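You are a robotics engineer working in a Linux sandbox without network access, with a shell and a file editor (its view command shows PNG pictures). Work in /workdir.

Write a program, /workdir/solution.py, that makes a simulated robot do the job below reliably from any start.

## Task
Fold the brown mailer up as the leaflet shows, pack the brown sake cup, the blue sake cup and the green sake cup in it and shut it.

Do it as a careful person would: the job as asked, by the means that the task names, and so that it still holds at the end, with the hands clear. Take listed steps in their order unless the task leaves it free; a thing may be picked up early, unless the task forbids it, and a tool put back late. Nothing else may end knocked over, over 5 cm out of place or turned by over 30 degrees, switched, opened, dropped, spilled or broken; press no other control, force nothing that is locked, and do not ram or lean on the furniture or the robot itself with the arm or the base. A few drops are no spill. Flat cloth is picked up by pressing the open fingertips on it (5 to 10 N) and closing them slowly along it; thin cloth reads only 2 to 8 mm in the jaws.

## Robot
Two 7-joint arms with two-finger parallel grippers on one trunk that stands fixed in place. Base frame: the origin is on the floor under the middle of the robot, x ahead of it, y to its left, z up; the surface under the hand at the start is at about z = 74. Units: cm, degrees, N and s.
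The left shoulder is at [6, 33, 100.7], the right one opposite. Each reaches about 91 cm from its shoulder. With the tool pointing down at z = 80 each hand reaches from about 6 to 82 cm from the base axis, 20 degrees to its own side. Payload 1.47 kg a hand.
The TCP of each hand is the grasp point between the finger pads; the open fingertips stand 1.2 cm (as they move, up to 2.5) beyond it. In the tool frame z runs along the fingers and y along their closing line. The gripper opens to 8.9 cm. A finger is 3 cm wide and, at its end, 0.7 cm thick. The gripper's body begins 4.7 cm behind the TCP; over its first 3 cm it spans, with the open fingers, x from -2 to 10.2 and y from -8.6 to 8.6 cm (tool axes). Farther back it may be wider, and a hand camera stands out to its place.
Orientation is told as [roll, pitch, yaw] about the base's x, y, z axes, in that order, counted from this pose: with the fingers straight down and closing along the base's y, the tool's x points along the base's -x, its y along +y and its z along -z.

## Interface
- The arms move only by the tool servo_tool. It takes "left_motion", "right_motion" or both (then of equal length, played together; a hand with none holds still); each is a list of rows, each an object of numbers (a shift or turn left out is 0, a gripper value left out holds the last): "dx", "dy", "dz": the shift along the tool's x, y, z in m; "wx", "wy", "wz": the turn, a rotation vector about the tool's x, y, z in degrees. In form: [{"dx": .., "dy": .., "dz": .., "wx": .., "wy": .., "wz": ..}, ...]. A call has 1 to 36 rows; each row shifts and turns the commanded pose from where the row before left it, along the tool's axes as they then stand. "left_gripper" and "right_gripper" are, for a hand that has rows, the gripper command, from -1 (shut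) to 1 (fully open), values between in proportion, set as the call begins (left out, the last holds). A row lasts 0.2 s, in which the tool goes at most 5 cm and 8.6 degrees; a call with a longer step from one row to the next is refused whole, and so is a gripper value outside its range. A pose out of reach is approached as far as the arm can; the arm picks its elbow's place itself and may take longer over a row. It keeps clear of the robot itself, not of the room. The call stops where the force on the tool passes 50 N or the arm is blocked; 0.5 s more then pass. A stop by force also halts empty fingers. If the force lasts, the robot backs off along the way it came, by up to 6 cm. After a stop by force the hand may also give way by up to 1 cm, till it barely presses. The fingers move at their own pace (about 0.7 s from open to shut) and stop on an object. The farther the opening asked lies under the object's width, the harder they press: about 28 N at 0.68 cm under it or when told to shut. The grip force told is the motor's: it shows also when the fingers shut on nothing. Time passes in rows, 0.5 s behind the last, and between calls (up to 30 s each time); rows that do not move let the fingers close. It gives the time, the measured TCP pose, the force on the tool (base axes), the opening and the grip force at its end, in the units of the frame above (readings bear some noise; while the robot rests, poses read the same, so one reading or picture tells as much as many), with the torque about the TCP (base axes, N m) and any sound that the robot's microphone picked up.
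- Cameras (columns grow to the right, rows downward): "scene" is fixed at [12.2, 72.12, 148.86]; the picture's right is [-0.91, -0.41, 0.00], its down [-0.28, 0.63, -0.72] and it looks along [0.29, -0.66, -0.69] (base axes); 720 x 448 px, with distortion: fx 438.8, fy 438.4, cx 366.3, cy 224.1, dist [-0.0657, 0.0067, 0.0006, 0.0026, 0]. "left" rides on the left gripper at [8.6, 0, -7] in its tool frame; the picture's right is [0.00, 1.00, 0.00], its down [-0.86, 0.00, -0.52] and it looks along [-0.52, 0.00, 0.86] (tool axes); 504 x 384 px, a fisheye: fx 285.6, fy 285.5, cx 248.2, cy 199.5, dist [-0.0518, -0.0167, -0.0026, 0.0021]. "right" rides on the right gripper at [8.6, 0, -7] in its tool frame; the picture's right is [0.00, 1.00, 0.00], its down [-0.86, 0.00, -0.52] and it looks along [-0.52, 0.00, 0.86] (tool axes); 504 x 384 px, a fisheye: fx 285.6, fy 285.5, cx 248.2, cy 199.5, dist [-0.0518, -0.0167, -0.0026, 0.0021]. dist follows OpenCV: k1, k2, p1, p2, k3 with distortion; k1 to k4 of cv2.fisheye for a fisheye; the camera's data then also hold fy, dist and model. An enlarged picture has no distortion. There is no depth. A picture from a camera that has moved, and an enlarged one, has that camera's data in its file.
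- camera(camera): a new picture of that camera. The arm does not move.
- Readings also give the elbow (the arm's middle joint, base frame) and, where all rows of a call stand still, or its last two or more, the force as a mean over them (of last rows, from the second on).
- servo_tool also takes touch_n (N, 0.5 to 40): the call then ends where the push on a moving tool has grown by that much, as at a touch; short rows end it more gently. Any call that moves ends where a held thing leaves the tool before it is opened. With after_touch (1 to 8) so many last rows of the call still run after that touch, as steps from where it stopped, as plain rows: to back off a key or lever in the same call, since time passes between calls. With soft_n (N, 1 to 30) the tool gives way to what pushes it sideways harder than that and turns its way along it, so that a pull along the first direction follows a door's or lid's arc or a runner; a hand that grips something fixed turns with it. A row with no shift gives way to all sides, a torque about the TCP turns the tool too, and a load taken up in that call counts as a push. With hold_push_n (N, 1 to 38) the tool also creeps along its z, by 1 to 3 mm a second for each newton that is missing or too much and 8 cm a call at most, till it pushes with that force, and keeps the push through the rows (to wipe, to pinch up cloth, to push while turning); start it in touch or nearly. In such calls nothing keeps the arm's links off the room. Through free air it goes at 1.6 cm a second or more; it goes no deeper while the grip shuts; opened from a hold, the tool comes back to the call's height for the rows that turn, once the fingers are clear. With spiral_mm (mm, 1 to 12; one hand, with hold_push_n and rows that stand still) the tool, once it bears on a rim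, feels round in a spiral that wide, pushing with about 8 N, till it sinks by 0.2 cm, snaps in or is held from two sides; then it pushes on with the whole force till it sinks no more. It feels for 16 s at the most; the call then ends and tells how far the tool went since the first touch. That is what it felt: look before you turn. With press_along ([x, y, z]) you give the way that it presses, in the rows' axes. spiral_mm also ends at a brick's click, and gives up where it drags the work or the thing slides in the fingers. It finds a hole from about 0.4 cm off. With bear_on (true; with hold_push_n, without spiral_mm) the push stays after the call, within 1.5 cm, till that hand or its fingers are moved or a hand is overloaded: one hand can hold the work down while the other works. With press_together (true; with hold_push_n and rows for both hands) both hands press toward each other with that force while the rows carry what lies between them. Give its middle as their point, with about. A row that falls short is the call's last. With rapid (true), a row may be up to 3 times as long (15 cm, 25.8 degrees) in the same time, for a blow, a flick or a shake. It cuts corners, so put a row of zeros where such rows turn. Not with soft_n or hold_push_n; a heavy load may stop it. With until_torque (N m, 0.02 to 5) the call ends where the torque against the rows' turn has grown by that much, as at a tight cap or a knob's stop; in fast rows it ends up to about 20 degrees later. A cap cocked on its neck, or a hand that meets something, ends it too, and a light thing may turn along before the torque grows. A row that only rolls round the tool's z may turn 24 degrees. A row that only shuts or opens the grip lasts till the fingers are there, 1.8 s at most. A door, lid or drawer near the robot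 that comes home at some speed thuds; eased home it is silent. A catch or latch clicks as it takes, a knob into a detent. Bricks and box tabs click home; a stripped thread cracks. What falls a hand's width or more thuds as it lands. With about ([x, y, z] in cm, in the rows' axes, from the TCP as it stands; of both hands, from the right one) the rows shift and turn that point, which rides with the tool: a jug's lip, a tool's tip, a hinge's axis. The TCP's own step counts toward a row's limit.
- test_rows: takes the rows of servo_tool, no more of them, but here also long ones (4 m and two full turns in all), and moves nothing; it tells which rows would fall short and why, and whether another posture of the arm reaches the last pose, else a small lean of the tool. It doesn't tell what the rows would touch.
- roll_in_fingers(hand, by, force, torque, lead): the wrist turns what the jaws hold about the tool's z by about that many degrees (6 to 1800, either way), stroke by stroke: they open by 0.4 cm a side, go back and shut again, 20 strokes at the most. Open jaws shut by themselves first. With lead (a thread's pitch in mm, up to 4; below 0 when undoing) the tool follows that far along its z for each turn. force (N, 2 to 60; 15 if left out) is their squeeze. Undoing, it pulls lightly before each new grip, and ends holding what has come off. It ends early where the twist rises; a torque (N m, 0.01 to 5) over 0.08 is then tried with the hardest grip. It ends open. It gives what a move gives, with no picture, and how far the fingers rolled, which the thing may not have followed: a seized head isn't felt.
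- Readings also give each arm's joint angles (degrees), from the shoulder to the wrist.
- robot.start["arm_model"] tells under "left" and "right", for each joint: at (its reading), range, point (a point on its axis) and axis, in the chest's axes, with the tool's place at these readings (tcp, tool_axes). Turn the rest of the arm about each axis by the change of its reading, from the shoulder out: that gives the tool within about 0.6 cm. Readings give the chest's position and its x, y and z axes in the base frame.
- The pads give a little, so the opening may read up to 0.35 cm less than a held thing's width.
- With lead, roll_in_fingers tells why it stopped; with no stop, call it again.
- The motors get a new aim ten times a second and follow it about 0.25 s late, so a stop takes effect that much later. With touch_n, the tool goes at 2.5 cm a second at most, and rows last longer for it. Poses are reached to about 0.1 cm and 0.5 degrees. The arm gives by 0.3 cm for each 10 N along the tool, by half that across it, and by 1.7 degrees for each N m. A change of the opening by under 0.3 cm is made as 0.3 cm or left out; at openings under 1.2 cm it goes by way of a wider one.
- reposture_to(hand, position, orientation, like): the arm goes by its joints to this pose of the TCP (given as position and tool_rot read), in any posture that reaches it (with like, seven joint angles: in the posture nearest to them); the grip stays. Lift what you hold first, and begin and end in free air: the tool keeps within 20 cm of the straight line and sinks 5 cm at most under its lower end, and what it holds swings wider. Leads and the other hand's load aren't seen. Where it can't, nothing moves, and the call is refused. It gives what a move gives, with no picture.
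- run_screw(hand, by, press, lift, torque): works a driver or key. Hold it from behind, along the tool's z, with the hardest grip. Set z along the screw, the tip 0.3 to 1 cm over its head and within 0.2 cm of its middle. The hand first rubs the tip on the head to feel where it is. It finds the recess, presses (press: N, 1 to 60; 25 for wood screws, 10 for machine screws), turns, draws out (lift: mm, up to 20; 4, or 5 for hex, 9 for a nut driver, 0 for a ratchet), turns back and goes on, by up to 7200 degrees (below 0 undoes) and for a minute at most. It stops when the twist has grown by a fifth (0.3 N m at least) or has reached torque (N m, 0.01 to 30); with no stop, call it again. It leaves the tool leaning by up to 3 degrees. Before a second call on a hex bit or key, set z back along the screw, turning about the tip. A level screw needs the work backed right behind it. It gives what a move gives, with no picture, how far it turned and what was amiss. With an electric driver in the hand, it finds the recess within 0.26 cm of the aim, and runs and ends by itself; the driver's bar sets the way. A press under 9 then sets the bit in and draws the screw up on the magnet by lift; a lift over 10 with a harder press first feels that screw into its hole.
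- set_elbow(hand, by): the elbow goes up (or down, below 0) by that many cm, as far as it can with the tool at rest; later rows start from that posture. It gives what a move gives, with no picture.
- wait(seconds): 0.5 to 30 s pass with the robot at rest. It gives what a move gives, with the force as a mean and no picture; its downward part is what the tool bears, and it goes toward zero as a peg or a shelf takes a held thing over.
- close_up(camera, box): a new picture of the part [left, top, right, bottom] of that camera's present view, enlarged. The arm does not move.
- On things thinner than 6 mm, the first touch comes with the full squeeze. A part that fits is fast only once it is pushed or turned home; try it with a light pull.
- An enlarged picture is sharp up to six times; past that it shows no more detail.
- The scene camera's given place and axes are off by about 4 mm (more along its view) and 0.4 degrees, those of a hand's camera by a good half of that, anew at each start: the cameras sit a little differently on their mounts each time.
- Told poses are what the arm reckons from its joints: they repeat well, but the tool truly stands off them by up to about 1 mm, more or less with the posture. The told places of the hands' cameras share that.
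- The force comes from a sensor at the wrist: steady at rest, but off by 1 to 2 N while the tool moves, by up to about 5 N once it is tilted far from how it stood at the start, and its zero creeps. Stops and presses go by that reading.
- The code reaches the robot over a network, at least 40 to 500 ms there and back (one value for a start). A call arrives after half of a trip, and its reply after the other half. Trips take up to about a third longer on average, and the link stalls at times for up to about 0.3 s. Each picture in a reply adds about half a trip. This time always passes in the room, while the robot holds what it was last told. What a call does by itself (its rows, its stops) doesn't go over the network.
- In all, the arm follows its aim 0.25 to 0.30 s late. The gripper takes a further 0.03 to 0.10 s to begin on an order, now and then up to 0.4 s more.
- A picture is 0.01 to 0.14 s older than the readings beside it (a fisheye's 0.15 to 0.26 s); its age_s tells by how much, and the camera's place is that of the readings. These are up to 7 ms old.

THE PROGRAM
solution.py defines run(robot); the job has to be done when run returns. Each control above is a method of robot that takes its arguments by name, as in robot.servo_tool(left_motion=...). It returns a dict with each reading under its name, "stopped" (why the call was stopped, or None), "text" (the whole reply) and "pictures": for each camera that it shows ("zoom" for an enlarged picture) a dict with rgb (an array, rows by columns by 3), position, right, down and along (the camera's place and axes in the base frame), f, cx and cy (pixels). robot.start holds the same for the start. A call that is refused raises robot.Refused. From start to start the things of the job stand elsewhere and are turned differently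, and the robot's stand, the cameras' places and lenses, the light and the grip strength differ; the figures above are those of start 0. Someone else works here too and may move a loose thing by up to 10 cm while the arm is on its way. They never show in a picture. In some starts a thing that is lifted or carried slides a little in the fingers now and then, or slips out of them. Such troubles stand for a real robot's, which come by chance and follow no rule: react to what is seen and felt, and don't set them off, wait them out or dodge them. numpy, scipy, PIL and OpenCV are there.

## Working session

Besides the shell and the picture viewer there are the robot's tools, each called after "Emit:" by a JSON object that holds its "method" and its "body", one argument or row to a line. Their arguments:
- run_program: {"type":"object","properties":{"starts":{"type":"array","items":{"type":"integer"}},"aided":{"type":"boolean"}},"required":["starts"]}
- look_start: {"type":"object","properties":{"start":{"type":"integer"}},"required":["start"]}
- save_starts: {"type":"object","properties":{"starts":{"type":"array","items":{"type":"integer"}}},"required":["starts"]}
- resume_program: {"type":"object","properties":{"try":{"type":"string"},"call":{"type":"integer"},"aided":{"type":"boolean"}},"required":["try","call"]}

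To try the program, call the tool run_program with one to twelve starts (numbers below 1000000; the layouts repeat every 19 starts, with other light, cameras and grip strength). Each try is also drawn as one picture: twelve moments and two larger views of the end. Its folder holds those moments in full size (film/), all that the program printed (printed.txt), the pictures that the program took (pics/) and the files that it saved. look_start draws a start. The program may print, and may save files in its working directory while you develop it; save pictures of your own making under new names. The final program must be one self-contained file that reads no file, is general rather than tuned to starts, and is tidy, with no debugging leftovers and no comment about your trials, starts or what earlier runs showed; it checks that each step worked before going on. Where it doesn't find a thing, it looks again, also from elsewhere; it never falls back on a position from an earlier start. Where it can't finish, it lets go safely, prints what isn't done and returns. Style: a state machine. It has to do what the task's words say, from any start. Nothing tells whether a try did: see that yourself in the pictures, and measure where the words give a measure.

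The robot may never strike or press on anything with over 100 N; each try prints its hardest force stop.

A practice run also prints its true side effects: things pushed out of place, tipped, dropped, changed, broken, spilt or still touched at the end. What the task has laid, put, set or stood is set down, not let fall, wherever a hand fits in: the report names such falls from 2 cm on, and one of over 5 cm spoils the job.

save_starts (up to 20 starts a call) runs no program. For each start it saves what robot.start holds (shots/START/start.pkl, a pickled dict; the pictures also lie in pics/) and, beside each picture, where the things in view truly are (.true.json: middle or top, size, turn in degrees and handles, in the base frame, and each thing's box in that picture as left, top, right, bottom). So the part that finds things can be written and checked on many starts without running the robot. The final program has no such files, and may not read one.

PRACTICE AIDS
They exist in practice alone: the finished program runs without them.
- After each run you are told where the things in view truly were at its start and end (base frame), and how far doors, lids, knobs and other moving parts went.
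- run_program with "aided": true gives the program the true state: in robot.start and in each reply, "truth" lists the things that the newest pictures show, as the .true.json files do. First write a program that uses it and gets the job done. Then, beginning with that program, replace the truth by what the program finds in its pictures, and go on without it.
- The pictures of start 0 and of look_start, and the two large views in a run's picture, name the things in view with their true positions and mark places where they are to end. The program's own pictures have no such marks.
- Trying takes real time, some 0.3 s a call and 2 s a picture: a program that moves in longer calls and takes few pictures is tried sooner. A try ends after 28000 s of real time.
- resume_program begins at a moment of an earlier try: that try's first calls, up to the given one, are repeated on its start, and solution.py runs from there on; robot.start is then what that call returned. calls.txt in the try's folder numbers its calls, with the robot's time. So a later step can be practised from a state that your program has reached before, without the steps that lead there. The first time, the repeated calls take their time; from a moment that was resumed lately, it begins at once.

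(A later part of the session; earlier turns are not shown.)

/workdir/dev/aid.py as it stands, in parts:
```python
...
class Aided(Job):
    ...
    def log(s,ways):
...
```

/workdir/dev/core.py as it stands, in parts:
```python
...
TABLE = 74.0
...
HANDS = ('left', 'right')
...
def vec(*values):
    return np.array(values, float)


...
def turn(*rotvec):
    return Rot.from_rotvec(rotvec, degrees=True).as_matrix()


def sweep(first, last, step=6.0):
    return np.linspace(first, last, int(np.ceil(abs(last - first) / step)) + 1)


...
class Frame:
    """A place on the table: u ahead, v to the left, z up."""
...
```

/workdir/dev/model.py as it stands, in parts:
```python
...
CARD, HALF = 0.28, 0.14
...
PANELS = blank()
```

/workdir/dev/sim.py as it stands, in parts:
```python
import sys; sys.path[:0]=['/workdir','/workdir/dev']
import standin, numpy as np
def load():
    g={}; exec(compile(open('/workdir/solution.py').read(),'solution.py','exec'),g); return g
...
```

```bash
cd /workdir && cat dev/job.py dev/aid.py dev/run.py mk.sh sim.sh
```

```text
State = namedtuple('State', 'name place act goal')

FLAT_PLACE, RIGHT_PLACE, LEFT_PLACE, PACK_PLACE = (35, 16), (42, 20), (46, 6), (42, 7)
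TRIES = 3


class Job(Steps):
    """The state machine: look; if the state's goal is met go on, else act and look again."""

    def __init__(self, robot):
        super().__init__(robot)
        self.packed = set()
        self.states = [
            State('fold up the front wall', FLAT_PLACE, self.fold_front_wall, {'front wall': 76}),
            State('lift the tuck flap', FLAT_PLACE, self.lift_flap, {'flap': 17}),
            State('fold up the back wall', FLAT_PLACE, self.fold_back_wall, {'back wall': 66}),
            *[State(f'fold in the {hand} ears', RIGHT_PLACE, partial(self.fold_ears, hand),
                    {f'{hand} front ear': 62, f'{hand} back ear': 62}) for hand in HANDS]]
        for hand, place in (('right', RIGHT_PLACE), ('left', LEFT_PLACE)):
            self.states += [
                State(f'raise the {hand} outer wall', place, partial(self.raise_side, hand), {f'{hand} outer wall': 35}),
                State(f'lock the {hand} inner wall', place, partial(self.roll_side, hand), {f'{hand} outer wall': 83})]
        self.states += [
            *[State(f'pack the {cup.name} cup', PACK_PLACE, partial(self.pack, cup), cup) for cup in CUPS],
            State('fold the tuck flap', PACK_PLACE, self.crease_flap, {'flap': 66}),
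            *[State(f'fold the {hand} wing', PACK_PLACE, partial(self.fold_wing, hand), {f'{hand} wing': 80})
              for hand in ('right', 'left')],
            State('shut the lid', PACK_PLACE, self.shut_lid, {'lid': 85})]

    def run(self):
        index, tries, slides = 0, 0, 0
        self.survey()
        while index < len(self.states):
            state = self.states[index]
            if self.is_met(state.goal):
                index, tries, slides = index + 1, 0, 0
                continue
            if max(tries, slides) == TRIES:
                print('Not done:', '; '.join(state.name for state in self.states[index:index+1]))
                return
            try:
                if self.is_at(state.place):
                    tries += 1
                    state.act()
                else:
                    slides += 1
                    self.slide(Frame(*state.place, 0))
            except Failed as trouble:
                print(f'Trouble with "{state.name}": {trouble}')
            self.survey(state.goal)

    def is_at(self, place):
        return np.linalg.norm(self.box.origin[:2] - place) < 2.0 and abs(self.box.yaw) < 5

    def is_met(self, goal):
        if isinstance(goal, Cup):
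            return goal in self.packed
        return all(self.folds[panel] >= angle for panel, angle in goal.items())

    def viewpoint(self, hand):
        """From where this hand's camera sees the whole mailer from its own side."""
        middle = self.box.point((8 * cos(self.folds['back wall']), 0, 0)) if self.box else vec(42, 14)
        return Frame(*middle[:2], 0).pose((-2, 16 * SIDE[hand], 30), 270 * SIDE[hand], (0, 14 * SIDE[hand]), FULL)

    def clear_hands(self):
        for hand in sorted(HANDS, key=lambda hand: hand in self.pinching or hand in self.pressing):
            self.let_go(hand)
            self.travel(hand, self.viewpoint(hand))
        self.arms.move_both({hand: [self.arms.aim[hand]] * 3 for hand in HANDS}, dict.fromkeys(HANDS, FULL))

    def survey(self, goal=()):
        self.clear_hands()
        self.see(goal)


import pickle
np.set_printoptions(suppress=True)
def short(n): return ''.join({'left':'L','right':'R','front':'f','back':'b','ear':'e','wall':'','outer':'out','inner':'in','wing':'w'}.get(w,w) for w in n.split())
def true_folds(T): return {n[13:].replace('lid wing','wing').replace('tuck ',''):t['now'] for n,t in T.items() if 'now' in t}
def true_box(T):
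    m=T.get('brown mailer'); return m and Frame(m['centre'][0],m['centre'][1],(m['yaw']+270)%360-180)
def true_cups(L): return {c:vec(*t['centre']) for t in L if 'cup' in t['name'] for c in CUPS if abs(max(t['size'][:2])-c.width)<.15}
def arm_line(m,q):
    R=np.eye(3); t=np.zeros(3); P=[]; A=[]
    for p,a,d in zip(np.array(m['point']),np.array(m['axis']),np.array(q)-m['at']):
        Q=turn(*a/np.linalg.norm(a)*d); P.append(R@p+t); A.append(R@a); t=t+R@(p-Q@p); R=R@Q
    tcp=R@m['tcp']+t; K=[P[0]-[0,0,26],P[0],P[2],P[3],P[4]+A[4]*((P[3]-P[4])@A[4]),P[4],P[6],P[6]+(tcp-P[6])*.4]
    return np.vstack([np.linspace(a,b,12) for a,b in zip(K,K[1:])])
class Aided(Job):
    clear=(99,)
    verbose=False; notes=(); acted=False
    def is_at(s,place):
        s.acted=super().is_at(place); return s.acted
    def __init__(s,robot):
        super().__init__(robot); s.local='touch' in vars(robot); s.arms.log=s.log; s.note=s.dev_note; s.saved=[]; s.shown={}; s.cups=true_cups(robot.start.get('truth',[]))
    def snap(s,cams,kind,goal=()):
        R=[s.robot.camera(camera=c) for c in cams]; L=[t for r in R for t in r.get('truth',[])]
        if not s.local:
            s.saved.append(dict(kind=kind,goal=goal if isinstance(goal,dict) else tuple(goal),truth=L,box=s.box and (*s.box.origin[:2],s.box.yaw),folds=dict(s.folds),at=[(c,r['pictures'][c]['position']) for c,r in zip(cams,R)]))
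            pickle.dump(s.saved,open('looks.pkl','wb'))
        for c,p in true_cups(L).items():
            if c in s.cups and np.linalg.norm(p-s.cups[c])>.4 and (s.box is None or abs(s.box.local(p)[1])>9): print('  CUP MOVED',c.name,s.cups[c],p,kind)
            s.cups[c]=p
        return {t['name']:t for t in L}
    def show(s,tag,T):
        b=true_box(T); F={k:v for k,v in true_folds(T).items() if abs(v-s.shown.get(k,0))>2.5}; s.shown.update(F)
        print(tag,'%.0fs'%s.arms.reading['time_s'],b and '(%.1f %.1f %.0f)'%(*b.origin[:2],b.yaw),' '.join('%s=%.0f'%(short(k),v) for k,v in F.items()),'arms %.1f %s'%s.clear if s.clear[0]<19 else ''); s.clear=(99,)
        if s.local: s.robot.report(); s.robot.frames.append(s.robot.d.qpos.copy())
    def dev_note(s,tag):
        if tag.startswith('lift'):
            if tag not in('lift 0 True False','lift 1 True True') and not(tag.startswith('lift edge') and abs(float(tag.split()[2]))<.2): print('  ',tag)
        elif s.notes=='all' or tag in s.notes: s.show(' .'+tag+' F(%.0f %.0f %.0f|%.0f %.0f %.0f)'%(*s.arms.force('left'),*s.arms.force('right')),s.snap(HANDS,tag))
    def see(s,goal):
        T=s.snap(HANDS+('scene',),'survey',goal); s.box=true_box(T) or s.box
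        if isinstance(goal,dict) and s.acted: s.folds.update({k:v+8 for k,v in goal.items()})
        e=T.get('brown mailer left front ear')
        if e and abs(e['now'])<3: s.folds['front wall']=np.degrees(np.arctan2(e['centre'][2]-74.14,-s.box.local(e['centre'])[0]-BASE_U))
        s.acted=False; s.folds.update(true_folds(T)); s.show('S',T)
        s.packed={c for c,p in s.cups.items() if np.all(np.abs(s.box.local(p))<(5,9,4))}
    def find_cup(s,cup):
        s.travel('right',Frame(40,-22,0).pose((4,0,24),-30,(12,-6),FULL),FULL); s.snap(['right'],'cups',cup); p=s.cups[cup]; return p[0],p[1],p[2]-TABLE-1.9
    def check_cup(s,cup,place):
        s.snap(['right'],'cup',cup); p=s.cups[cup]; return p[0],p[1],p[2]-TABLE-1.9
    def log(s,ways):
        A=s.arms; L=A.reading
        P,Q=[arm_line(s.robot.start['arm_model'][h],L[h+'_joint angles']) for h in HANDS]; D=np.linalg.norm(P[:,None]-Q,axis=2); i,k=np.unravel_index(D.argmin(),D.shape)
        s.clear=min(s.clear,(round(D.min(),1),'t%.0f L%d R%d'%(L['time_s'],i//12,k//12)))
        for h,w in ways.items():
            p,R=A.pose(h); e=np.linalg.norm(p-w[-1][0]); ea=np.degrees(Rot.from_matrix(R.T@w[-1][1]).magnitude()); st=L['stopped'] or ''
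            snd=[l for l in L['text'].split('\n') if 'heard' in l]
            if snd: print('  ',snd[0][-40:])
            s.count=getattr(s,'count',0)
            if s.count>12: continue
            if s.verbose or (st and 'was asked' not in st and 'left the tool' not in st) or (e>2.2 and not st) or ea>4:
                s.count+=not s.verbose; print(' ',h[0],L['time_s'],np.round(s.box.local(p+R[:,2]*tip_length(A.opening(h))),1) if s.box else p,'F',np.round(A.force(h)),'e%.1f/%.0f'%(e,ea),'o',A.opening(h),st[:110],'' if s.verbose else [l for l in L['text'].split('\n') if not l.startswith(('left_','right_','time','chest'))][:3])
def run(robot):
    j=Aided(robot)
    if j.local: j.states=[s._replace(goal={k:v-10 for k,v in s.goal.items()}) if isinstance(s.goal,dict) else s for s in j.states]
    try: j.run()
    except Failed as e: print('FAILED',e)
#!/bin/bash
# builds the dev solution.py from the parts and the run() given on stdin
cd /workdir; cat dev/core.py dev/model.py dev/steps.py dev/job.py dev/aid.py - > solution.py
#!/bin/bash
cd /workdir; ./mk.sh < ${2:-dev/run.py}
python3 -c "import sys; sys.path.insert(0,'dev'); import sim; sim.go($1)" 2>&1 | sed -E 's/[lr].pad[pm]\|[A-Za-z]+=([0-9]|[12][0-9])\.[0-9] //g; s/touch: //; s/np.float64//g' | grep -v '^   F'
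```

```bash
cd /workdir && sed -i "s/if e and abs(e\['now'\])<3:/if e and 'centre' in e and abs(e['now'])<3:/" dev/aid.py && cat lib0.py && python3 - <<'E'
import pickle,glob,json,os
for d in sorted(glob.glob('runs/03[5-7]*')):
    L=pickle.load(open(d+'/looks.pkl','rb')) if os.path.exists(d+'/looks.pkl') else []
    print(d,len(L),len(glob.glob(d+'/pics/*.png')),[l['kind'] for l in L])
print(sorted(os.listdir('runs/037_start52/pics'))[:12])
print(open(sorted(glob.glob('runs/037_start52/pics/*left.json'))[0]).read())
L=pickle.load(open('runs/037_start52/looks.pkl','rb'))
for t in L[0]['truth'][:5]: print(t)
s=pickle.load(open('shots/0/start.pkl','rb'))
print(s.keys()); print({k:v for k,v in s['pictures']['left'].items() if k!='rgb'})
E
nproc
```

```text
import numpy as np, cv2, json
from scipy.spatial.transform import Rotation as Rot
np.set_printoptions(suppress=True)
R0=np.array([[-1,0,0],[0,1,0],[0,0,-1.]])
def rpy(r,p,y): return Rot.from_euler('xyz',[r,p,y],degrees=True).as_matrix()@R0
class Bot:
    def __init__(s,robot):
        s.r=robot; s.last=robot.start; s.cmd={h:s.pose(h) for h in ('left','right')}; s.F=None; s.quiet=False
    def pose(s,h):
        return np.array(s.last[h+'_position'],float), rpy(*s.last[h+'_tool_rot'])
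    def counts(s,h,way,step,ang):
        p,R=s.cmd[h]; N=[]
        for q,Q in way:
            w=Rot.from_matrix(R.T@Q).magnitude()*57.3
            N.append(max(1,int(np.ceil(max(np.linalg.norm(q-p)/step,w/ang)-1e-6)))); p,R=np.array(q,float),Q
        return N
    def rows(s,h,way,N):
        p,R=s.cmd[h]; rows=[]
        for (q,Q),n in zip(way,N):
            q=np.array(q,float)
            w=Rot.from_matrix(R.T@Q).as_rotvec(degrees=True)
            d=(q-p)/n; dR=Rot.from_rotvec(w/n,degrees=True).as_matrix()
            for i in range(n):
                t=R.T@d/100
                rows.append(dict(dx=t[0],dy=t[1],dz=t[2],wx=w[0]/n,wy=w[1]/n,wz=w[2]/n))
                R=R@dR
            p=q
        s.cmd[h]=(p,R)
        return [{k:float(v) for k,v in r.items()} for r in rows]
    def go2(s,ways,grips={},step=4.0,ang=8.0,**kw):
        N=np.max([s.counts(h,w,step,ang) for h,w in ways.items()],0)
        rows={h:s.rows(h,w,N) for h,w in ways.items()}
        for i in range(0,sum(N),36):
            a={h+'_motion':r[i:i+36] for h,r in rows.items()}
            a.update({h+'_gripper':g for h,g in grips.items() if g is not None})
            s.last=s.r.servo_tool(**a,**kw)
            if s.last['stopped']: break
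        L=s.last
        for h in ways:
            p,R=s.pose(h); err=np.linalg.norm(p-s.cmd[h][0])
            if L['stopped'] or kw.get('hold_push_n') or kw.get('soft_n'): s.cmd[h]=(p,R)
            f=np.array(L[h+'_contact_force']); 
            if s.F is not None: p=s.F.R.T@(p+R[:,2]*tiplen(L[h+'_opening'])-s.F.c); f=s.F.R.T@f
            if not s.quiet or L['stopped'] or err>0.7: print(h[0],L['time_s'],'tip',np.round(p,2),'F',np.round(f,1),'e%.1f'%err,'o',L[h+'_opening'],(L['stopped'] or '')[:150])
        return L
    def go(s,h,way,grip=None,**kw): return s.go2({h:way},{h:grip},**kw)
    def grip(s,h,g): return s.go(h,[s.cmd[h]]*3,grip=g)
def tiplen(o):
    y=o/2+2.6-3.5
    return np.sqrt(5.5**2-y*y)-3.0
def project(c,P):
    P=np.atleast_2d(np.array(P,float))-np.array(c['position'])
    X=np.stack([P@np.array(c['right']),P@np.array(c['down']),P@np.array(c['along'])],-1)
    x,y=X[:,0]/X[:,2],X[:,1]/X[:,2]
    d=c.get('dist')
    if d is not None and c.get('model')=='fisheye':
        r=np.hypot(X[:,0],X[:,1])+1e-12; t=np.arctan2(r,X[:,2])
        td=t*(1+d[0]*t**2+d[1]*t**4+d[2]*t**6+d[3]*t**8)
        x,y=X[:,0]/r*td,X[:,1]/r*td
    elif d is not None:
        r2=x*x+y*y; k=1+d[0]*r2+d[1]*r2**2+d[4]*r2**3
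        x,y=x*k+2*d[2]*x*y+d[3]*(r2+2*x*x),y*k+d[2]*(r2+2*y*y)+2*d[3]*x*y
    return np.stack([c['cx']+c['f']*x,c['cy']+c.get('fy',c['f'])*y],-1)
def zoom_at(robot,cam,c,P,w):
    u,v=project(c,P)[0]
    H,W=c['rgb'].shape[:2]; h=w*H/W if cam=='scene' else w
    u=min(max(u,w/2),W-w/2); v=min(max(v,h/2),H-h/2)
    return robot.close_up(camera=cam,box=[int(u-w/2),int(v-h/2),int(u+w/2),int(v+h/2)])
SHORT={'right':'R','left':'L','back':'b','front':'f','ear':'e','wall':'','outer':'out','inner':'in','top':'top','lid':'lid','wing':'w','tuck':'tuck','flap':''}
def truth(robot,cams=('scene',),tag=''):
    T={}
    for c in cams:
        r=robot.camera(camera=c)
        for t in r.get('truth',[]): T[t['name']]=t
    m=T.get('brown mailer')
    print('  T',tag,(m['centre'],m['yaw'],m['tilt']) if m else None,' '.join(''.join(SHORT[w] for w in n.split()[2:])+'=%.0f'%t['now'] for n,t in sorted(T.items()) if 'now' in t and abs(t['now'])>0.6))
    return T
class Frame:
    def __init__(s,T):
        T={t['name']:t for t in T} if isinstance(T,list) else T
        m=T['brown mailer']; s.yaw=m['yaw']+90; s.c=np.array([m['centre'][0],m['centre'][1],74.0])
        s.R=Rot.from_euler('z',s.yaw,degrees=True).as_matrix()
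    def p(s,u,v,z): return s.c+s.R@np.array([u,v,z])
    def tip(s,u,v,z,r=0,p=0,y=0,L=2.43,off=0):
        R=s.R@rpy(r,p,y); return s.p(u,v,z)-R[:,2]*L-R[:,1]*off,R
runs/035_start1 6 15 ['survey', 'survey', 'survey', 'survey', 'survey', 'survey']
runs/035_start22 5 13 ['survey', 'survey', 'survey', 'survey', 'survey']
runs/035_start52 4 11 ['survey', 'survey', 'survey', 'survey']
runs/035_start73 5 13 ['survey', 'survey', 'survey', 'survey', 'survey']
runs/036_start52 9 30 ['survey', 'survey', 'survey', 'survey', 'survey', 'survey', 'survey', 'survey', 'survey']
runs/037_start52 26 66 ['survey', 'survey', 'survey', 'survey', 'survey', 'survey', 'survey', 'survey', 'survey', 'survey', 'survey', 'survey', 'survey', 'cups', 'cup', 'survey', 'cups', 'cup', 'survey', 'cups', 'cup', 'survey', 'survey', 'survey', 'survey', 'survey']
['058_left.json', '058_left.png', '059_right.json', '059_right.png', '060_scene.json', '060_scene.png', '084_left.json', '084_left.png', '085_right.json', '085_right.png', '086_scene.json', '086_scene.png']
{"position": [40.82, 43.23, 109.78], "right": [1.0, 0.0024, -0.0008], "down": [0.0023, -0.7073, 0.7069], "along": [0.0012, -0.7069, -0.7073], "f": 285.6, "cx": 248.2, "cy": 199.5, "fy": 285.5, "dist": [-0.0518, -0.0167, -0.0026, 0.0021], "model": "fisheye", "age_s": 0.19}
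{'name': 'brown mailer', 'centre': [34.7, 17.5, 74.2], 'size': [19.6, 10.3, 0.3], 'yaw': -93.0, 'tilt': 0, 'foot_top_z': [74.0, 74.3]}
{'name': 'sake cup', 'centre': [46.7, -20.0, 76.8], 'size': [4.4, 4.4, 3.8], 'yaw': -87.0, 'tilt': 0, 'foot_top_z': [74.9, 78.7]}
{'name': 'brown mailer inside', 'top': [35.1, 17.5, 74.3], 'size': [15.2, 7.6], 'yaw': -93.0}
{'name': 'sake cup', 'centre': [38.2, -20.4, 76.8], 'size': [4.0, 4.0, 3.8], 'yaw': -87.0, 'tilt': 0, 'foot_top_z': [74.9, 78.7]}
{'name': 'sake cup', 'centre': [29.7, -20.8, 76.8], 'size': [3.6, 3.6, 3.8], 'yaw': -87.0, 'tilt': 0, 'foot_top_z': [74.9, 78.7]}
dict_keys(['stopped', 'text', 'time_s', 'left_position', 'left_tool_rot', 'left_contact_force', 'left_ft_torque', 'left_opening', 'left_finger_force', 'left_joint angles', 'left_elbow', 'right_position', 'right_tool_rot', 'right_contact_force', 'right_ft_torque', 'right_opening', 'right_finger_force', 'right_joint angles', 'right_elbow', 'chest position', 'chest axes', 'pictures', 'arm_model'])
{'position': array([ 36.31,  11.21, 111.69]), 'right': array([-0.0018,  1.    ,  0.0012]), 'down': array([0.8557, 0.0009, 0.5174]), 'along': array([ 0.5174,  0.002 , -0.8557]), 'f': 285.6, 'cx': 248.2, 'cy': 199.5, 'fy': 285.5, 'dist': array([-0.0518, -0.0167, -0.0026,  0.0021]), 'model': 'fisheye', 'age_s': 0.226}
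2
```

```bash
cd /workdir && mkdir -p tmp && cat > dev/data.py <<'E'
# offline access to saved looks (dev only)
import pickle,glob,json,os,numpy as np,cv2
def cam(js):
    c=json.load(open(js)); c={k:(np.array(v,float) if isinstance(v,list) else v) for k,v in c.items()}
    c['rgb']=cv2.imread(js[:-5]+'.png')[:,:,::-1].copy(); c['file']=js[:-5]+'.png'; return c
def looks(d):
    L=pickle.load(open(d+'/looks.pkl','rb')); J=sorted([j for j in glob.glob(d+'/pics/*.json') if 'true' not in j],key=lambda j:int(os.path.basename(j).split('_')[0])); k=0
    for l in L:
        l['pics']={}
        for name,pos in l['at']:
            for i in range(k,len(J)):
                if J[i].endswith(name+'.json') and np.linalg.norm(np.array(json.load(open(J[i]))['position'])-pos)<.02:
                    l['pics'][name]=cam(J[i]); k=i+1; break
    return L
E
python3 - <<'E'
import sys; sys.path.insert(0,'dev')
import data,glob
for d in sorted(glob.glob('runs/03[5-7]*')):
    print(d,[''.join(k[0] for k in l['pics']) for l in data.looks(d)])
L=data.looks('runs/037_start52')
import numpy as np,cv2
rows=[np.hstack([L[i]['pics'][h]['rgb'] for h in ('left','right')]) for i in (0,7,12,25)]
cv2.imwrite('tmp/v0.png',np.vstack([np.hstack(rows[:2]),np.hstack(rows[2:])])[:,:,::-1])
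for t in L[7]['truth']: 
    if 'now' in t: print(t); break
E
```

```text
runs/035_start1 ['lr', 'lr', 'lr', 'lr', 'lr', 'lr']
runs/035_start22 ['lr', 'lr', 'lr', 'lr', 'lr']
runs/035_start52 ['lr', 'lr', 'lr', 'lr']
runs/035_start73 ['lr', 'lr', 'lr', 'lr', 'lr']
runs/036_start52 ['lrs', 'lrs', 'lrs', 'lrs', 'lrs', 'lrs', 'lrs', 'lrs', 'lrs']
runs/037_start52 ['lrs', 'lrs', 'lrs', 'lrs', 'lrs', 'lrs', 'lrs', 'lrs', 'lrs', 'lrs', 'lrs', 'lrs', 'lrs', 'r', 'r', 'lrs', 'r', 'r', 'lrs', 'r', 'r', 'lrs', 'lrs', 'lrs', 'lrs', 'lrs']
{'name': 'brown mailer tuck flap', 'centre': [50.9, 19.9, 92.5], 'handles': [[50.4, 19.9, 94.4]], 'moves': 'turns', 'axis': [0.0, -1.0, 0.0], 'pivot': [51.6, 19.9, 89.7], 'now': 30.3, 'shut_open': [90.0, 0.0]}
```

View /workdir/tmp/v0.png

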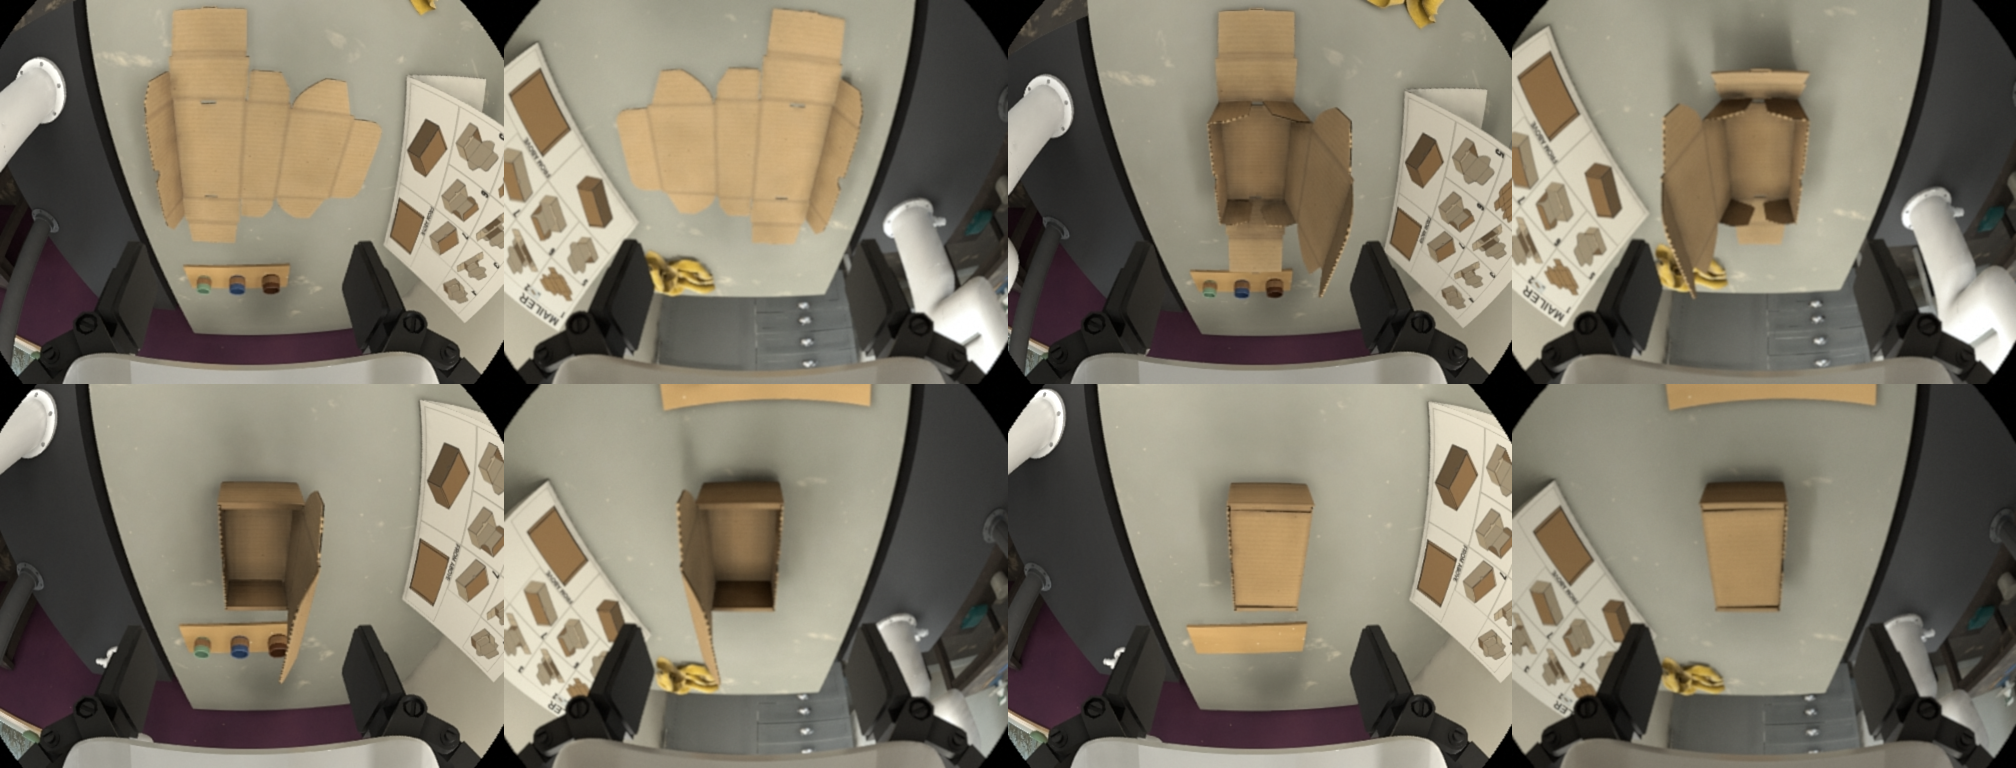

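```bash
cd /workdir && cat > dev/sight.py <<'E'


FOCAL, PICTURE = 400.0, (960, 680)     # of the straightened pictures, in pixels
CREASES = list(PANELS)[1:]
MOUNT_ERROR = vec(0.25, 0.25, 0.25, 0.25, 0.25, 0.25)   # of a hand camera, in cm and degrees


class View:
    """A hand camera's picture, straightened, and how far each pixel is from the edge of what is card-coloured."""

    def __init__(self, hand, picture, mount):
        self.hand, self.mount = hand, mount
        self.place = vec(*picture['position'])
        self.axes = vec(*(picture[name] for name in ('right', 'down', 'along'))).T
        lens = vec((picture['f'], 0, picture['cx']), (0, picture['fy'], picture['cy']), (0, 0, 1))
        straight = vec((FOCAL, 0, PICTURE[0] / 2), (0, FOCAL, PICTURE[1] / 2), (0, 0, 1))
        maps = cv2.fisheye.initUndistortRectifyMap(lens, vec(*picture['dist']), np.eye(3), straight, PICTURE, cv2.CV_32F)
        smooth = cv2.GaussianBlur(np.float32(picture['rgb']), (0, 0), 0.7)
        self.log = np.log(cv2.remap(smooth, *maps, cv2.INTER_LINEAR) + 6)
        self.valid = cv2.remap(np.ones(smooth.shape[:2], np.uint8), *maps, cv2.INTER_NEAREST)
        self.card = self.distance = self.tint = None

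    def balance(self, grey=None):
        """Takes colours relative to the table's, which is measured if it is not given."""
        tint = self.log - self.log[..., 1:2]
        if grey is None:
            spots = self.project(np.mgrid[24:62, -14:48, TABLE:TABLE + 1].reshape(3, -1).T)
            lit = spots[self.at(self.log[..., 1], spots) > np.log(50)]
            tints = np.stack([self.at(tint[..., k], lit) for k in range(3)], axis=1)
            warmth = tints[:, 0] - tints[:, 2]
            grey = np.median(tints[warmth < np.percentile(warmth, 15) + 0.15], axis=0)
        self.tint = tint - grey
        self.card = np.uint8(self.tint[..., 0] - self.tint[..., 2] > 0.2)
        inside, outside = (cv2.distanceTransform(mask, cv2.DIST_L2, 5) for mask in (self.card, 1 - self.card))
        self.distance = cv2.GaussianBlur(outside - inside + self.card - 0.5, (0, 0), 0.8)
        return grey

    def project(self, points, mount=None):
        mount = self.mount if mount is None else mount
        local = ((points - self.place) @ self.axes - mount[:3]) @ turn(*mount[3:])
        return FOCAL * local[..., :2] / np.maximum(local[..., 2:], 0.5) + vec(*PICTURE) / 2

    @staticmethod
    def at(image, pixels, order=1, outside=0.0):
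        return map_coordinates(image, [pixels[..., 1], pixels[..., 0]], order=order, cval=outside)


class Shape:
    """The mailer's place and crease angles as one vector: x, y, yaw, creases."""

    def __init__(self, values):
        self.values = vec(*values)
        self.frame = Frame(*self.values[:3])
        self.folds = dict(zip(CREASES, self.values[3:]))
        swings = Rot.from_rotvec([vec(*PANELS[name].axis, 0) * self.folds[name] for name in CREASES], degrees=True)
        poses = {'base': (self.frame.origin, self.frame.axes)}
        for name, swing in zip(CREASES, swings.as_matrix()):
            (origin, axes), hinge = poses[PANELS[name].parent], vec(*PANELS[name].hinge, HALF)
            poses[name] = origin + axes @ (hinge - swing @ hinge), axes @ swing
        self.origins, self.axes = (np.array(part) for part in zip(*poses.values()))

    def changed(self, angles):
        return Shape([*self.values[:3], *{**self.folds, **angles}.values()])

    def points(self, panels, spots):
        """Where these spots of the flat blank, on these panels, have got to."""
        return self.origins[panels] + np.einsum('nij,nj->ni', self.axes[panels], spots)

    def hulls(self, view):
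        """For each panel, the corners that make its outline in the picture, and their pixels."""
        for slab, origin, axes in zip(SLABS, self.origins, self.axes):
            pixels = np.float32(view.project(origin + slab @ axes.T))
            order = cv2.convexHull(pixels, returnPoints=False)[:, 0]
            yield slab[order], pixels[order]

    def silhouette(self, view):
        mask = np.zeros(PICTURE[::-1], np.uint8)
        for _, pixels in self.hulls(view):
            cv2.fillConvexPoly(mask, np.int32(np.clip(pixels, -1e4, 1e4) * 16), 1, shift=4)
        return mask

    def overlap(self, views):
        """Card-coloured pixels that the shape covers, less the others that it covers."""
        masks = [self.silhouette(view) for view in views]
        return sum(2 * cv2.countNonZero(mask & view.card) - cv2.countNonZero(mask & view.valid)
                   for view, mask in zip(views, masks))

    def outline(self, view):
        """Panels and spots along the edge of the silhouette."""
        mask, panels, spots = self.silhouette(view), [], []
        for panel, (corners, pixels) in enumerate(self.hulls(view)):
            for k in range(len(corners)):
                run = pixels[k] - pixels[k - 1]
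                count = int(np.linalg.norm(corners[k] - corners[k - 1]) / 0.5)
                shares = (np.arange(count) + 0.5)[:, None] / max(count, 1)
                along = corners[k - 1] + shares * (corners[k] - corners[k - 1])
                beside = view.project(self.points([panel] * count, along)) + 2 * vec(run[1], -run[0]) / np.hypot(*run)
                free = (view.at(mask, beside, 0) == 0) & (view.at(view.valid, beside, 0) == 1)
                panels += [panel] * free.sum()
                spots += list(along[free])
        return np.array(panels, int), np.reshape(spots, (-1, 3))


SLABS = [vec(*[(u, v, z) for u, v in panel.outline for z in (0, CARD)]) for panel in PANELS.values()]


def search(shape, views, reach=15, swing=60):
    """The place, near this one, at which the corners of all panels fall best on card colour."""
    corners = shape.frame.local(np.vstack([origin + slab[::2] @ axes.T
                                           for slab, origin, axes in zip(SLABS, shape.origins, shape.axes)]))
    shifts = np.mgrid[-reach:reach + 1, -reach:reach + 1, :1].reshape(3, -1).T
    best = []
    for yaw in shape.frame.yaw + sweep(-swing, swing, 4):
        points = shape.frame.origin + shifts[:, None] + corners @ turn(0, 0, yaw).T
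        cost = sum(np.clip(view.at(view.distance, view.project(points), 0, 8), -2, 25).mean(axis=1) for view in views)
        best.append((cost.min(), *shape.values[:2] + shifts[cost.argmin(), :2], yaw))
    return Shape([*min(best)[1:], *shape.values[3:]])


def scan(shape, views, creases):
    """Tries each crease through its range; of equally good angles, the one nearest to the present is kept."""
    for name in creases:
        angles = np.append(sweep(-4, 112, 4), shape.folds[name])
        gains = [shape.changed({name: a}).overlap(views) - 3 * abs(a - shape.folds[name]) for a in angles]
        shape = shape.changed({name: angles[np.argmax(gains)]})
    return shape


def refine(shape, views, calibrate=False):
    """Moves the outline onto the edges of the card colour. Returns the shape and the share of its outline that fits."""
    count = len(shape.values)
    first = np.concatenate([shape.values, [0.0], np.zeros(12 * calibrate)])
    slack = np.concatenate([[20, 20, 40], [3.0] * len(CREASES), [0.5], np.tile(MOUNT_ERROR, 2 * calibrate) / 2])
    values = first

    def mounts(values):
        return dict(zip(HANDS, values[count + 1:].reshape(-1, 6)))

    def misses(values):
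        shape, mount = Shape(values[:count]), mounts(values)
        return np.concatenate([view.at(view.distance, view.project(shape.points(*outline), mount.get(view.hand)))
                               for view, outline in zip(views, outlines)]) + values[count]

    def costs(values, scale):
        miss = misses(values)
        return np.concatenate([np.sign(miss) * scale * np.sqrt(np.log1p((miss / scale) ** 2)), (values - first) / slack])

    for scale in (6.0, 2.0, 1.0):
        outlines = [Shape(values[:count]).outline(view) for view in views]
        values = least_squares(costs, values, lambda v, s: approx_fprime(v, costs, 0.01, s), args=(scale,), max_nfev=10).x
    return Shape(values[:count]), np.mean(np.abs(misses(values)) < 2.0), mounts(values), values[count]
E
sed -i 's/^from scipy.spatial.transform import Rotation as Rot/from scipy.ndimage import map_coordinates\nfrom scipy.optimize import approx_fprime, least_squares\nfrom scipy.spatial.transform import Rotation as Rot/' dev/core.py
python3 -c "import scipy,cv2,numpy;print(scipy.__version__,cv2.__version__,numpy.__version__)"
cat > dev/vt.py <<'E'
# offline vision test helpers (dev only)
import sys,time; sys.path.insert(0,'/workdir/dev')
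import data
for f in ('core','model','sight'): exec(open(f'/workdir/dev/{f}.py').read())
np.set_printoptions(suppress=True,precision=2,linewidth=160)
def short(n): return ''.join({'left':'L','right':'R','front':'f','back':'b','ear':'e','wall':'','outer':'out','inner':'in','wing':'w'}.get(w,w) for w in n.split())
def true_folds(T): return {n[13:].replace('lid wing','wing').replace('tuck ',''):t['now'] for n,t in T.items() if 'now' in t}
def tbox(T):
    m=T['brown mailer']; return vec(m['centre'][0],m['centre'][1],(m['yaw']+270)%360-180)
def draw(view,shape,crop=True):
    im=np.uint8(np.clip(np.exp(view.log)-6,0,255))[:,:,::-1].copy()
    cs,_=cv2.findContours(view.card,cv2.RETR_LIST,cv2.CHAIN_APPROX_NONE); cv2.drawContours(im,cs,-1,(255,128,0),1)
    o=shape.outline(view); P=view.project(shape.points(*o)); d=view.at(view.distance,P)
    for p,e in zip(P,d): cv2.circle(im,tuple(np.int32(p*16)),20,(0,255,0) if abs(e)<2 else (0,0,255),-1,cv2.LINE_AA,4)
    return im[20:560,240:720] if crop else im
E
cat > tmp/t1.py <<'E'
exec(open('/workdir/dev/vt.py').read())
L=data.looks('runs/037_start52'); F=dict.fromkeys(CREASES,0.); F['front wall']=84; ims=[]
for i,l in enumerate(L):
    if l['kind']!='survey': continue
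    T={t['name']:t for t in l['truth']}; F.update(true_folds(T)); b=tbox(T)
    V=[View(h,l['pics'][h],np.zeros(6)) for h in HANDS]; g=[v.balance() for v in V]
    t=time.time(); s,q,_,o=refine(Shape([*b,*F.values()]),V)
    print(i,s.values[:3]-b,'q%.2f o%.2f %.1fs'%(q,o,time.time()-t),' '.join('%s%+.0f'%(short(k),s.folds[k]-F[k]) for k in F if abs(s.folds[k]-F[k])>1.5))
    if i in(0,7,12,25): ims+=[draw(v,s) for v in V]
cv2.imwrite('tmp/v1.png',np.vstack([np.hstack(ims[:4]),np.hstack(ims[4:])]))
E
python3 tmp/t1.py
```

```text
1.16.1 4.12.0 2.3.5
0 [ 0.19 -0.21  0.01] q0.84 o-1.20 0.2s f-14 b-3 lid+2 Lbe-2 Lout-4 Lin+2 Rfe-3 Rbe-5 Rout-4 Rtop+2 Rin+2
1 [ 0.15 -0.19  0.07] q0.89 o-1.36 0.2s b-2 lid+2 Lout-3 Ltop+2 Lin+2 Rbe-4 Rout-4 Rtop+2 Rin+2
2 [ 0.12 -0.24  0.49] q0.81 o-1.33 0.2s b-4 lid+6 flap+15 Lout-4 Lin+2 Rbe-3 Rout-4 Rtop+2 Rin+2
3 [ 0.21 -0.29 -0.19] q0.59 o-2.18 0.3s b+61 lid+73 flap+36 Lbe+6 Lout+2 Ltop-3 Lin-2 Rbe+10 Rw+3 Rout+2 Rtop-3 Rin-3
4 [ 0.15 -0.26  0.25] q0.53 o-2.04 0.3s b+56 lid-40 flap-15 Lbe+11 Lw+4 Ltop-3 Lin-3 Rbe+15 Rw-2 Rtop-3 Rin-3
5 [ 0.14 -0.36  0.36] q0.49 o-2.00 0.3s b+54 lid-46 flap-9 Lbe+4 Rbe+13 Rw-4 Rout+2 Rtop-2 Rin-3
6 [ 0.14 -0.29  0.11] q0.50 o-1.56 0.3s b+8 lid-19 Lout-3 Rtop-3 Rin-2
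7 [ 0.05 -0.16  0.11] q0.45 o-1.48 0.3s b+8 lid-17 Lw+2 Lout-2
8 [ 0.1  -0.45  0.13] q0.51 o-1.65 0.3s f+5 b+35 lid-18 flap-8 Lw+11 Rout+5
9 [-0.03 -0.46 -0.11] q0.47 o-1.34 0.3s f+7 b+9 lid-23 flap-5 Lw+2 Lout-3 Lin+2 Rfe-2 Rout+6
10 [ 0.02 -0.33  0.12] q0.50 o-0.29 0.3s f+7 b+10 lid-23 flap-6 Lw+2 Lout+36 Ltop+17 Lin+6 Rout+7
11 [ 0.15 -0.26  0.31] q0.85 o0.81 0.2s f+8 lid+2 flap-3 Lfe-3 Lbe+2 Lout+6 Rfe-7 Rout+7
12 [ 0.19 -0.26  0.13] q0.77 o0.86 0.2s lid+2 flap-6 Lfe-2 Lout+6 Rbe+2 Rout+8
15 [ 0.2  -0.24  0.09] q0.83 o0.86 0.2s lid+2 flap-7 Lout+7 Rbe+2 Rout+8
18 [ 0.2  -0.24  0.06] q0.82 o0.85 0.2s lid+2 flap-6 Lfe-2 Lout+6 Rbe+2 Rout+8
21 [ 0.19 -0.23  0.09] q0.79 o0.81 0.2s lid+2 flap-6 Lout+7 Rbe+2 Rout+8
22 [ 0.13 -0.25  0.59] q0.79 o0.74 0.2s lid+2 flap+6 Lfe-3 Lout+7 Rout+7
23 [ 0.15 -0.32  0.28] q0.81 o0.29 0.2s flap+5 Lout+6 Rout+6
24 [ 0.14 -0.25  0.49] q0.79 o0.50 0.2s flap+6 Lfe-3 Lout+6 Rw-2 Rout+8
25 [ 0.08 -0.25  0.09] q0.92 o0.59 0.2s b+2 lid-6 Lfe-3 Lout+6 Rout+7
```

```bash
cd /workdir && ls dev tmp | head -60
```

```text
dev:
aid.py
core.py
core_old.py
data.py
ik.py
job.py
model.py
run.py
sight.py
sim.py
standin.py
steps.py
steps_old.py
vt.py

tmp:
m.png
m1.png
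m2.png
s.png
t.py
t1.py
v0.png
v1.png
```

View /workdir/tmp/v1.png

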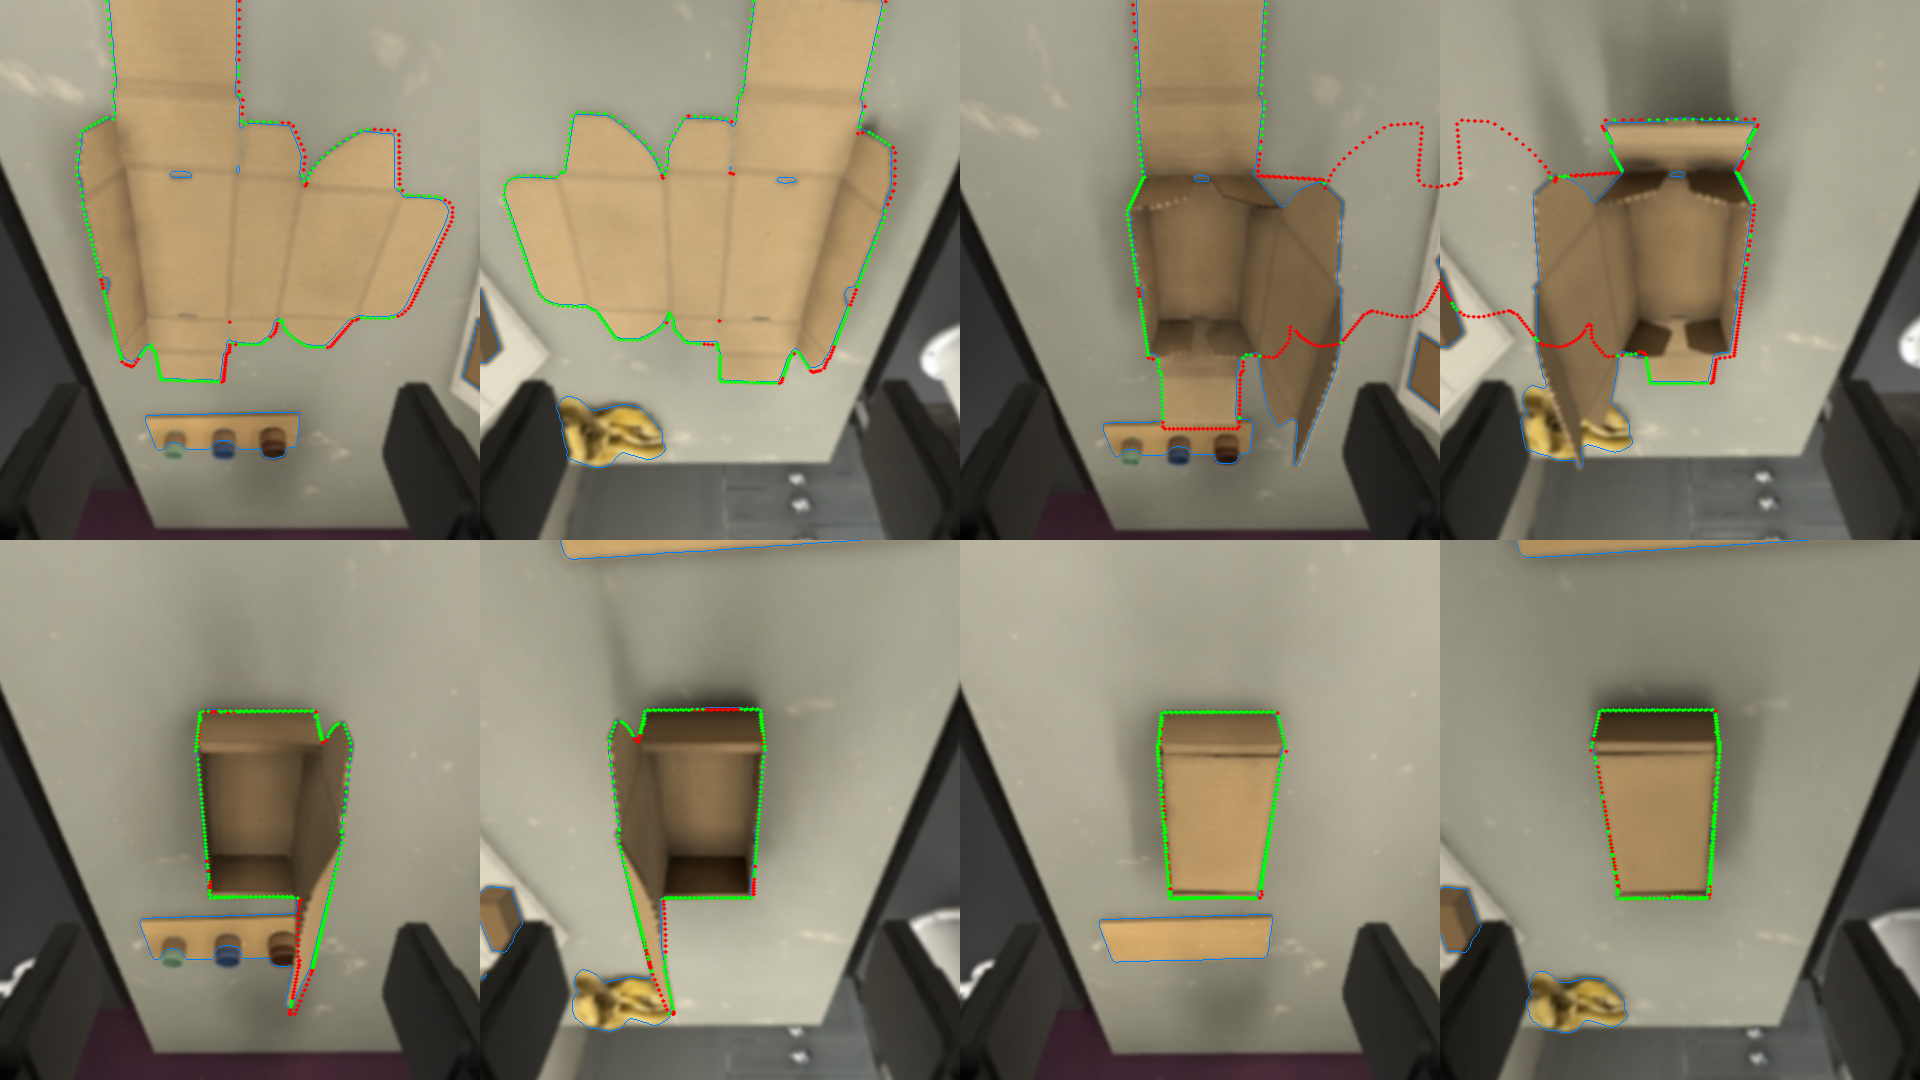

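```bash
cd /workdir && ls runs/035_start52/pics runs/035_start1/pics | tr '\n' ' '; cat > tmp/t2.py <<'E'
exec(open('/workdir/dev/vt.py').read())
import glob
ims=[]
for d in sorted(glob.glob('runs/035*')):
    L=data.looks(d); l=L[0]; T={t['name']:t for t in l['truth']}; b=tbox(T)
    V=[View(h,l['pics'][h],np.zeros(6)) for h in HANDS]; g=[v.balance() for v in V]
    t=time.time(); s0=search(Shape([35,17,0]+[0]*len(CREASES)),V); print(d,b,s0.values[:3],'%.1fs'%(time.time()-t),g)
    s,q,_,o=refine(s0,V); print('  plain',s.values[:3]-b,'q%.2f o%.2f'%(q,o))
    s,q,m,o=refine(s,V,True); print('  cal  ',s.values[:3]-b,'q%.2f o%.2f'%(q,o),m,' '.join('%s%+.0f'%(short(k),a) for k,a in s.folds.items() if abs(a)>1.5))
E
python3 tmp/t2.py
```

```text
runs/035_start1/pics: 000_left.json 000_left.png 000_right.json 000_right.png 000_scene.json 000_scene.png 005_left.json 005_left.png 006_right.json 006_right.png 018_left.json 018_left.png 019_right.json 019_right.png 058_left.json 058_left.png 059_right.json 059_right.png 106_left.json 106_left.png 107_right.json 107_right.png 117_left.json 117_left.png 118_right.json 118_right.png 163_left.json 163_left.png 164_right.json 164_right.png  runs/035_start52/pics: 000_left.json 000_left.png 000_right.json 000_right.png 000_scene.json 000_scene.png 005_left.json 005_left.png 006_right.json 006_right.png 018_left.json 018_left.png 019_right.json 019_right.png 057_left.json 057_left.png 058_right.json 058_right.png 105_left.json 105_left.png 106_right.json 106_right.png runs/035_start1 [35.  20.1 12. ] [35. 20. 12.] 0.5s [array([ 0.06,  0.  , -0.1 ], dtype=float32), array([ 0.02,  0.  , -0.07], dtype=float32)]
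  plain [-0.02 -0.12 -0.11] q0.97 o-0.91
  cal   [ 0.09 -0.03 -0.13] q0.96 o-0.88 {'left': array([ 0.16,  0.12, -0.14,  0.16,  0.01, -0.05]), 'right': array([-0.01,  0.09,  0.08,  0.04, -0.07, -0.06])} f-2 b-2 Lfe-2 Lbe-2 Lout-3 Ltop+2 Lin+3 Rfe-2 Rbe-2
runs/035_start22 [ 36.3  18.4 -28. ] [ 36.  18. -28.] 0.4s [array([ 0.08,  0.  , -0.12], dtype=float32), array([ 0.07,  0.  , -0.12], dtype=float32)]
  plain [ 0.    0.03 -0.19] q0.89 o-0.01
  cal   [ 0.09  0.11 -0.19] q0.97 o-0.72 {'left': array([ 0.18, -0.04,  0.2 ,  0.02,  0.02, -0.06]), 'right': array([ 0.04,  0.19,  0.17,  0.05, -0.02, -0.07])} Lout-2 Lin+2 Rfe-2
runs/035_start52 [ 30.3  17.7 -11. ] [ 31.  18. -12.] 0.5s [array([ 0.02,  0.  , -0.12], dtype=float32), array([ 0.01,  0.  , -0.11], dtype=float32)]
  plain [ 0.2  -0.2  -0.05] q0.84 o-1.36
  cal   [ 0.37 -0.1  -0.14] q0.89 o-0.95 {'left': array([ 0.2 ,  0.11, -0.36,  0.17,  0.15,  0.09]), 'right': array([-0.08,  0.04,  0.04,  0.07, -0.02,  0.04])} f-3 b-3 lid+3 Lfe-4 Lbe-3 Lout-5 Ltop+2 Lin+3 Rfe-4 Rbe-4 Rout-4 Rtop+2 Rin+2
runs/035_start73 [ 39.1  15.5 -31. ] [ 39.  15. -28.] 0.5s [array([ 0.03,  0.  , -0.11], dtype=float32), array([ 0.14,  0.  , -0.15], dtype=float32)]
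  plain [ 0.04 -0.04  0.26] q0.69 o0.88
  cal   [ 0.01 -0.08  0.21] q0.97 o-0.58 {'left': array([ 0.06,  0.08,  0.43, -0.18,  0.02,  0.1 ]), 'right': array([-0.09,  0.28,  0.52, -0.11,  0.09,  0.04])} f-2 Lfe-2 Lbe-2 Lout-2 Lin+2 Rout-2 Rin+2
```

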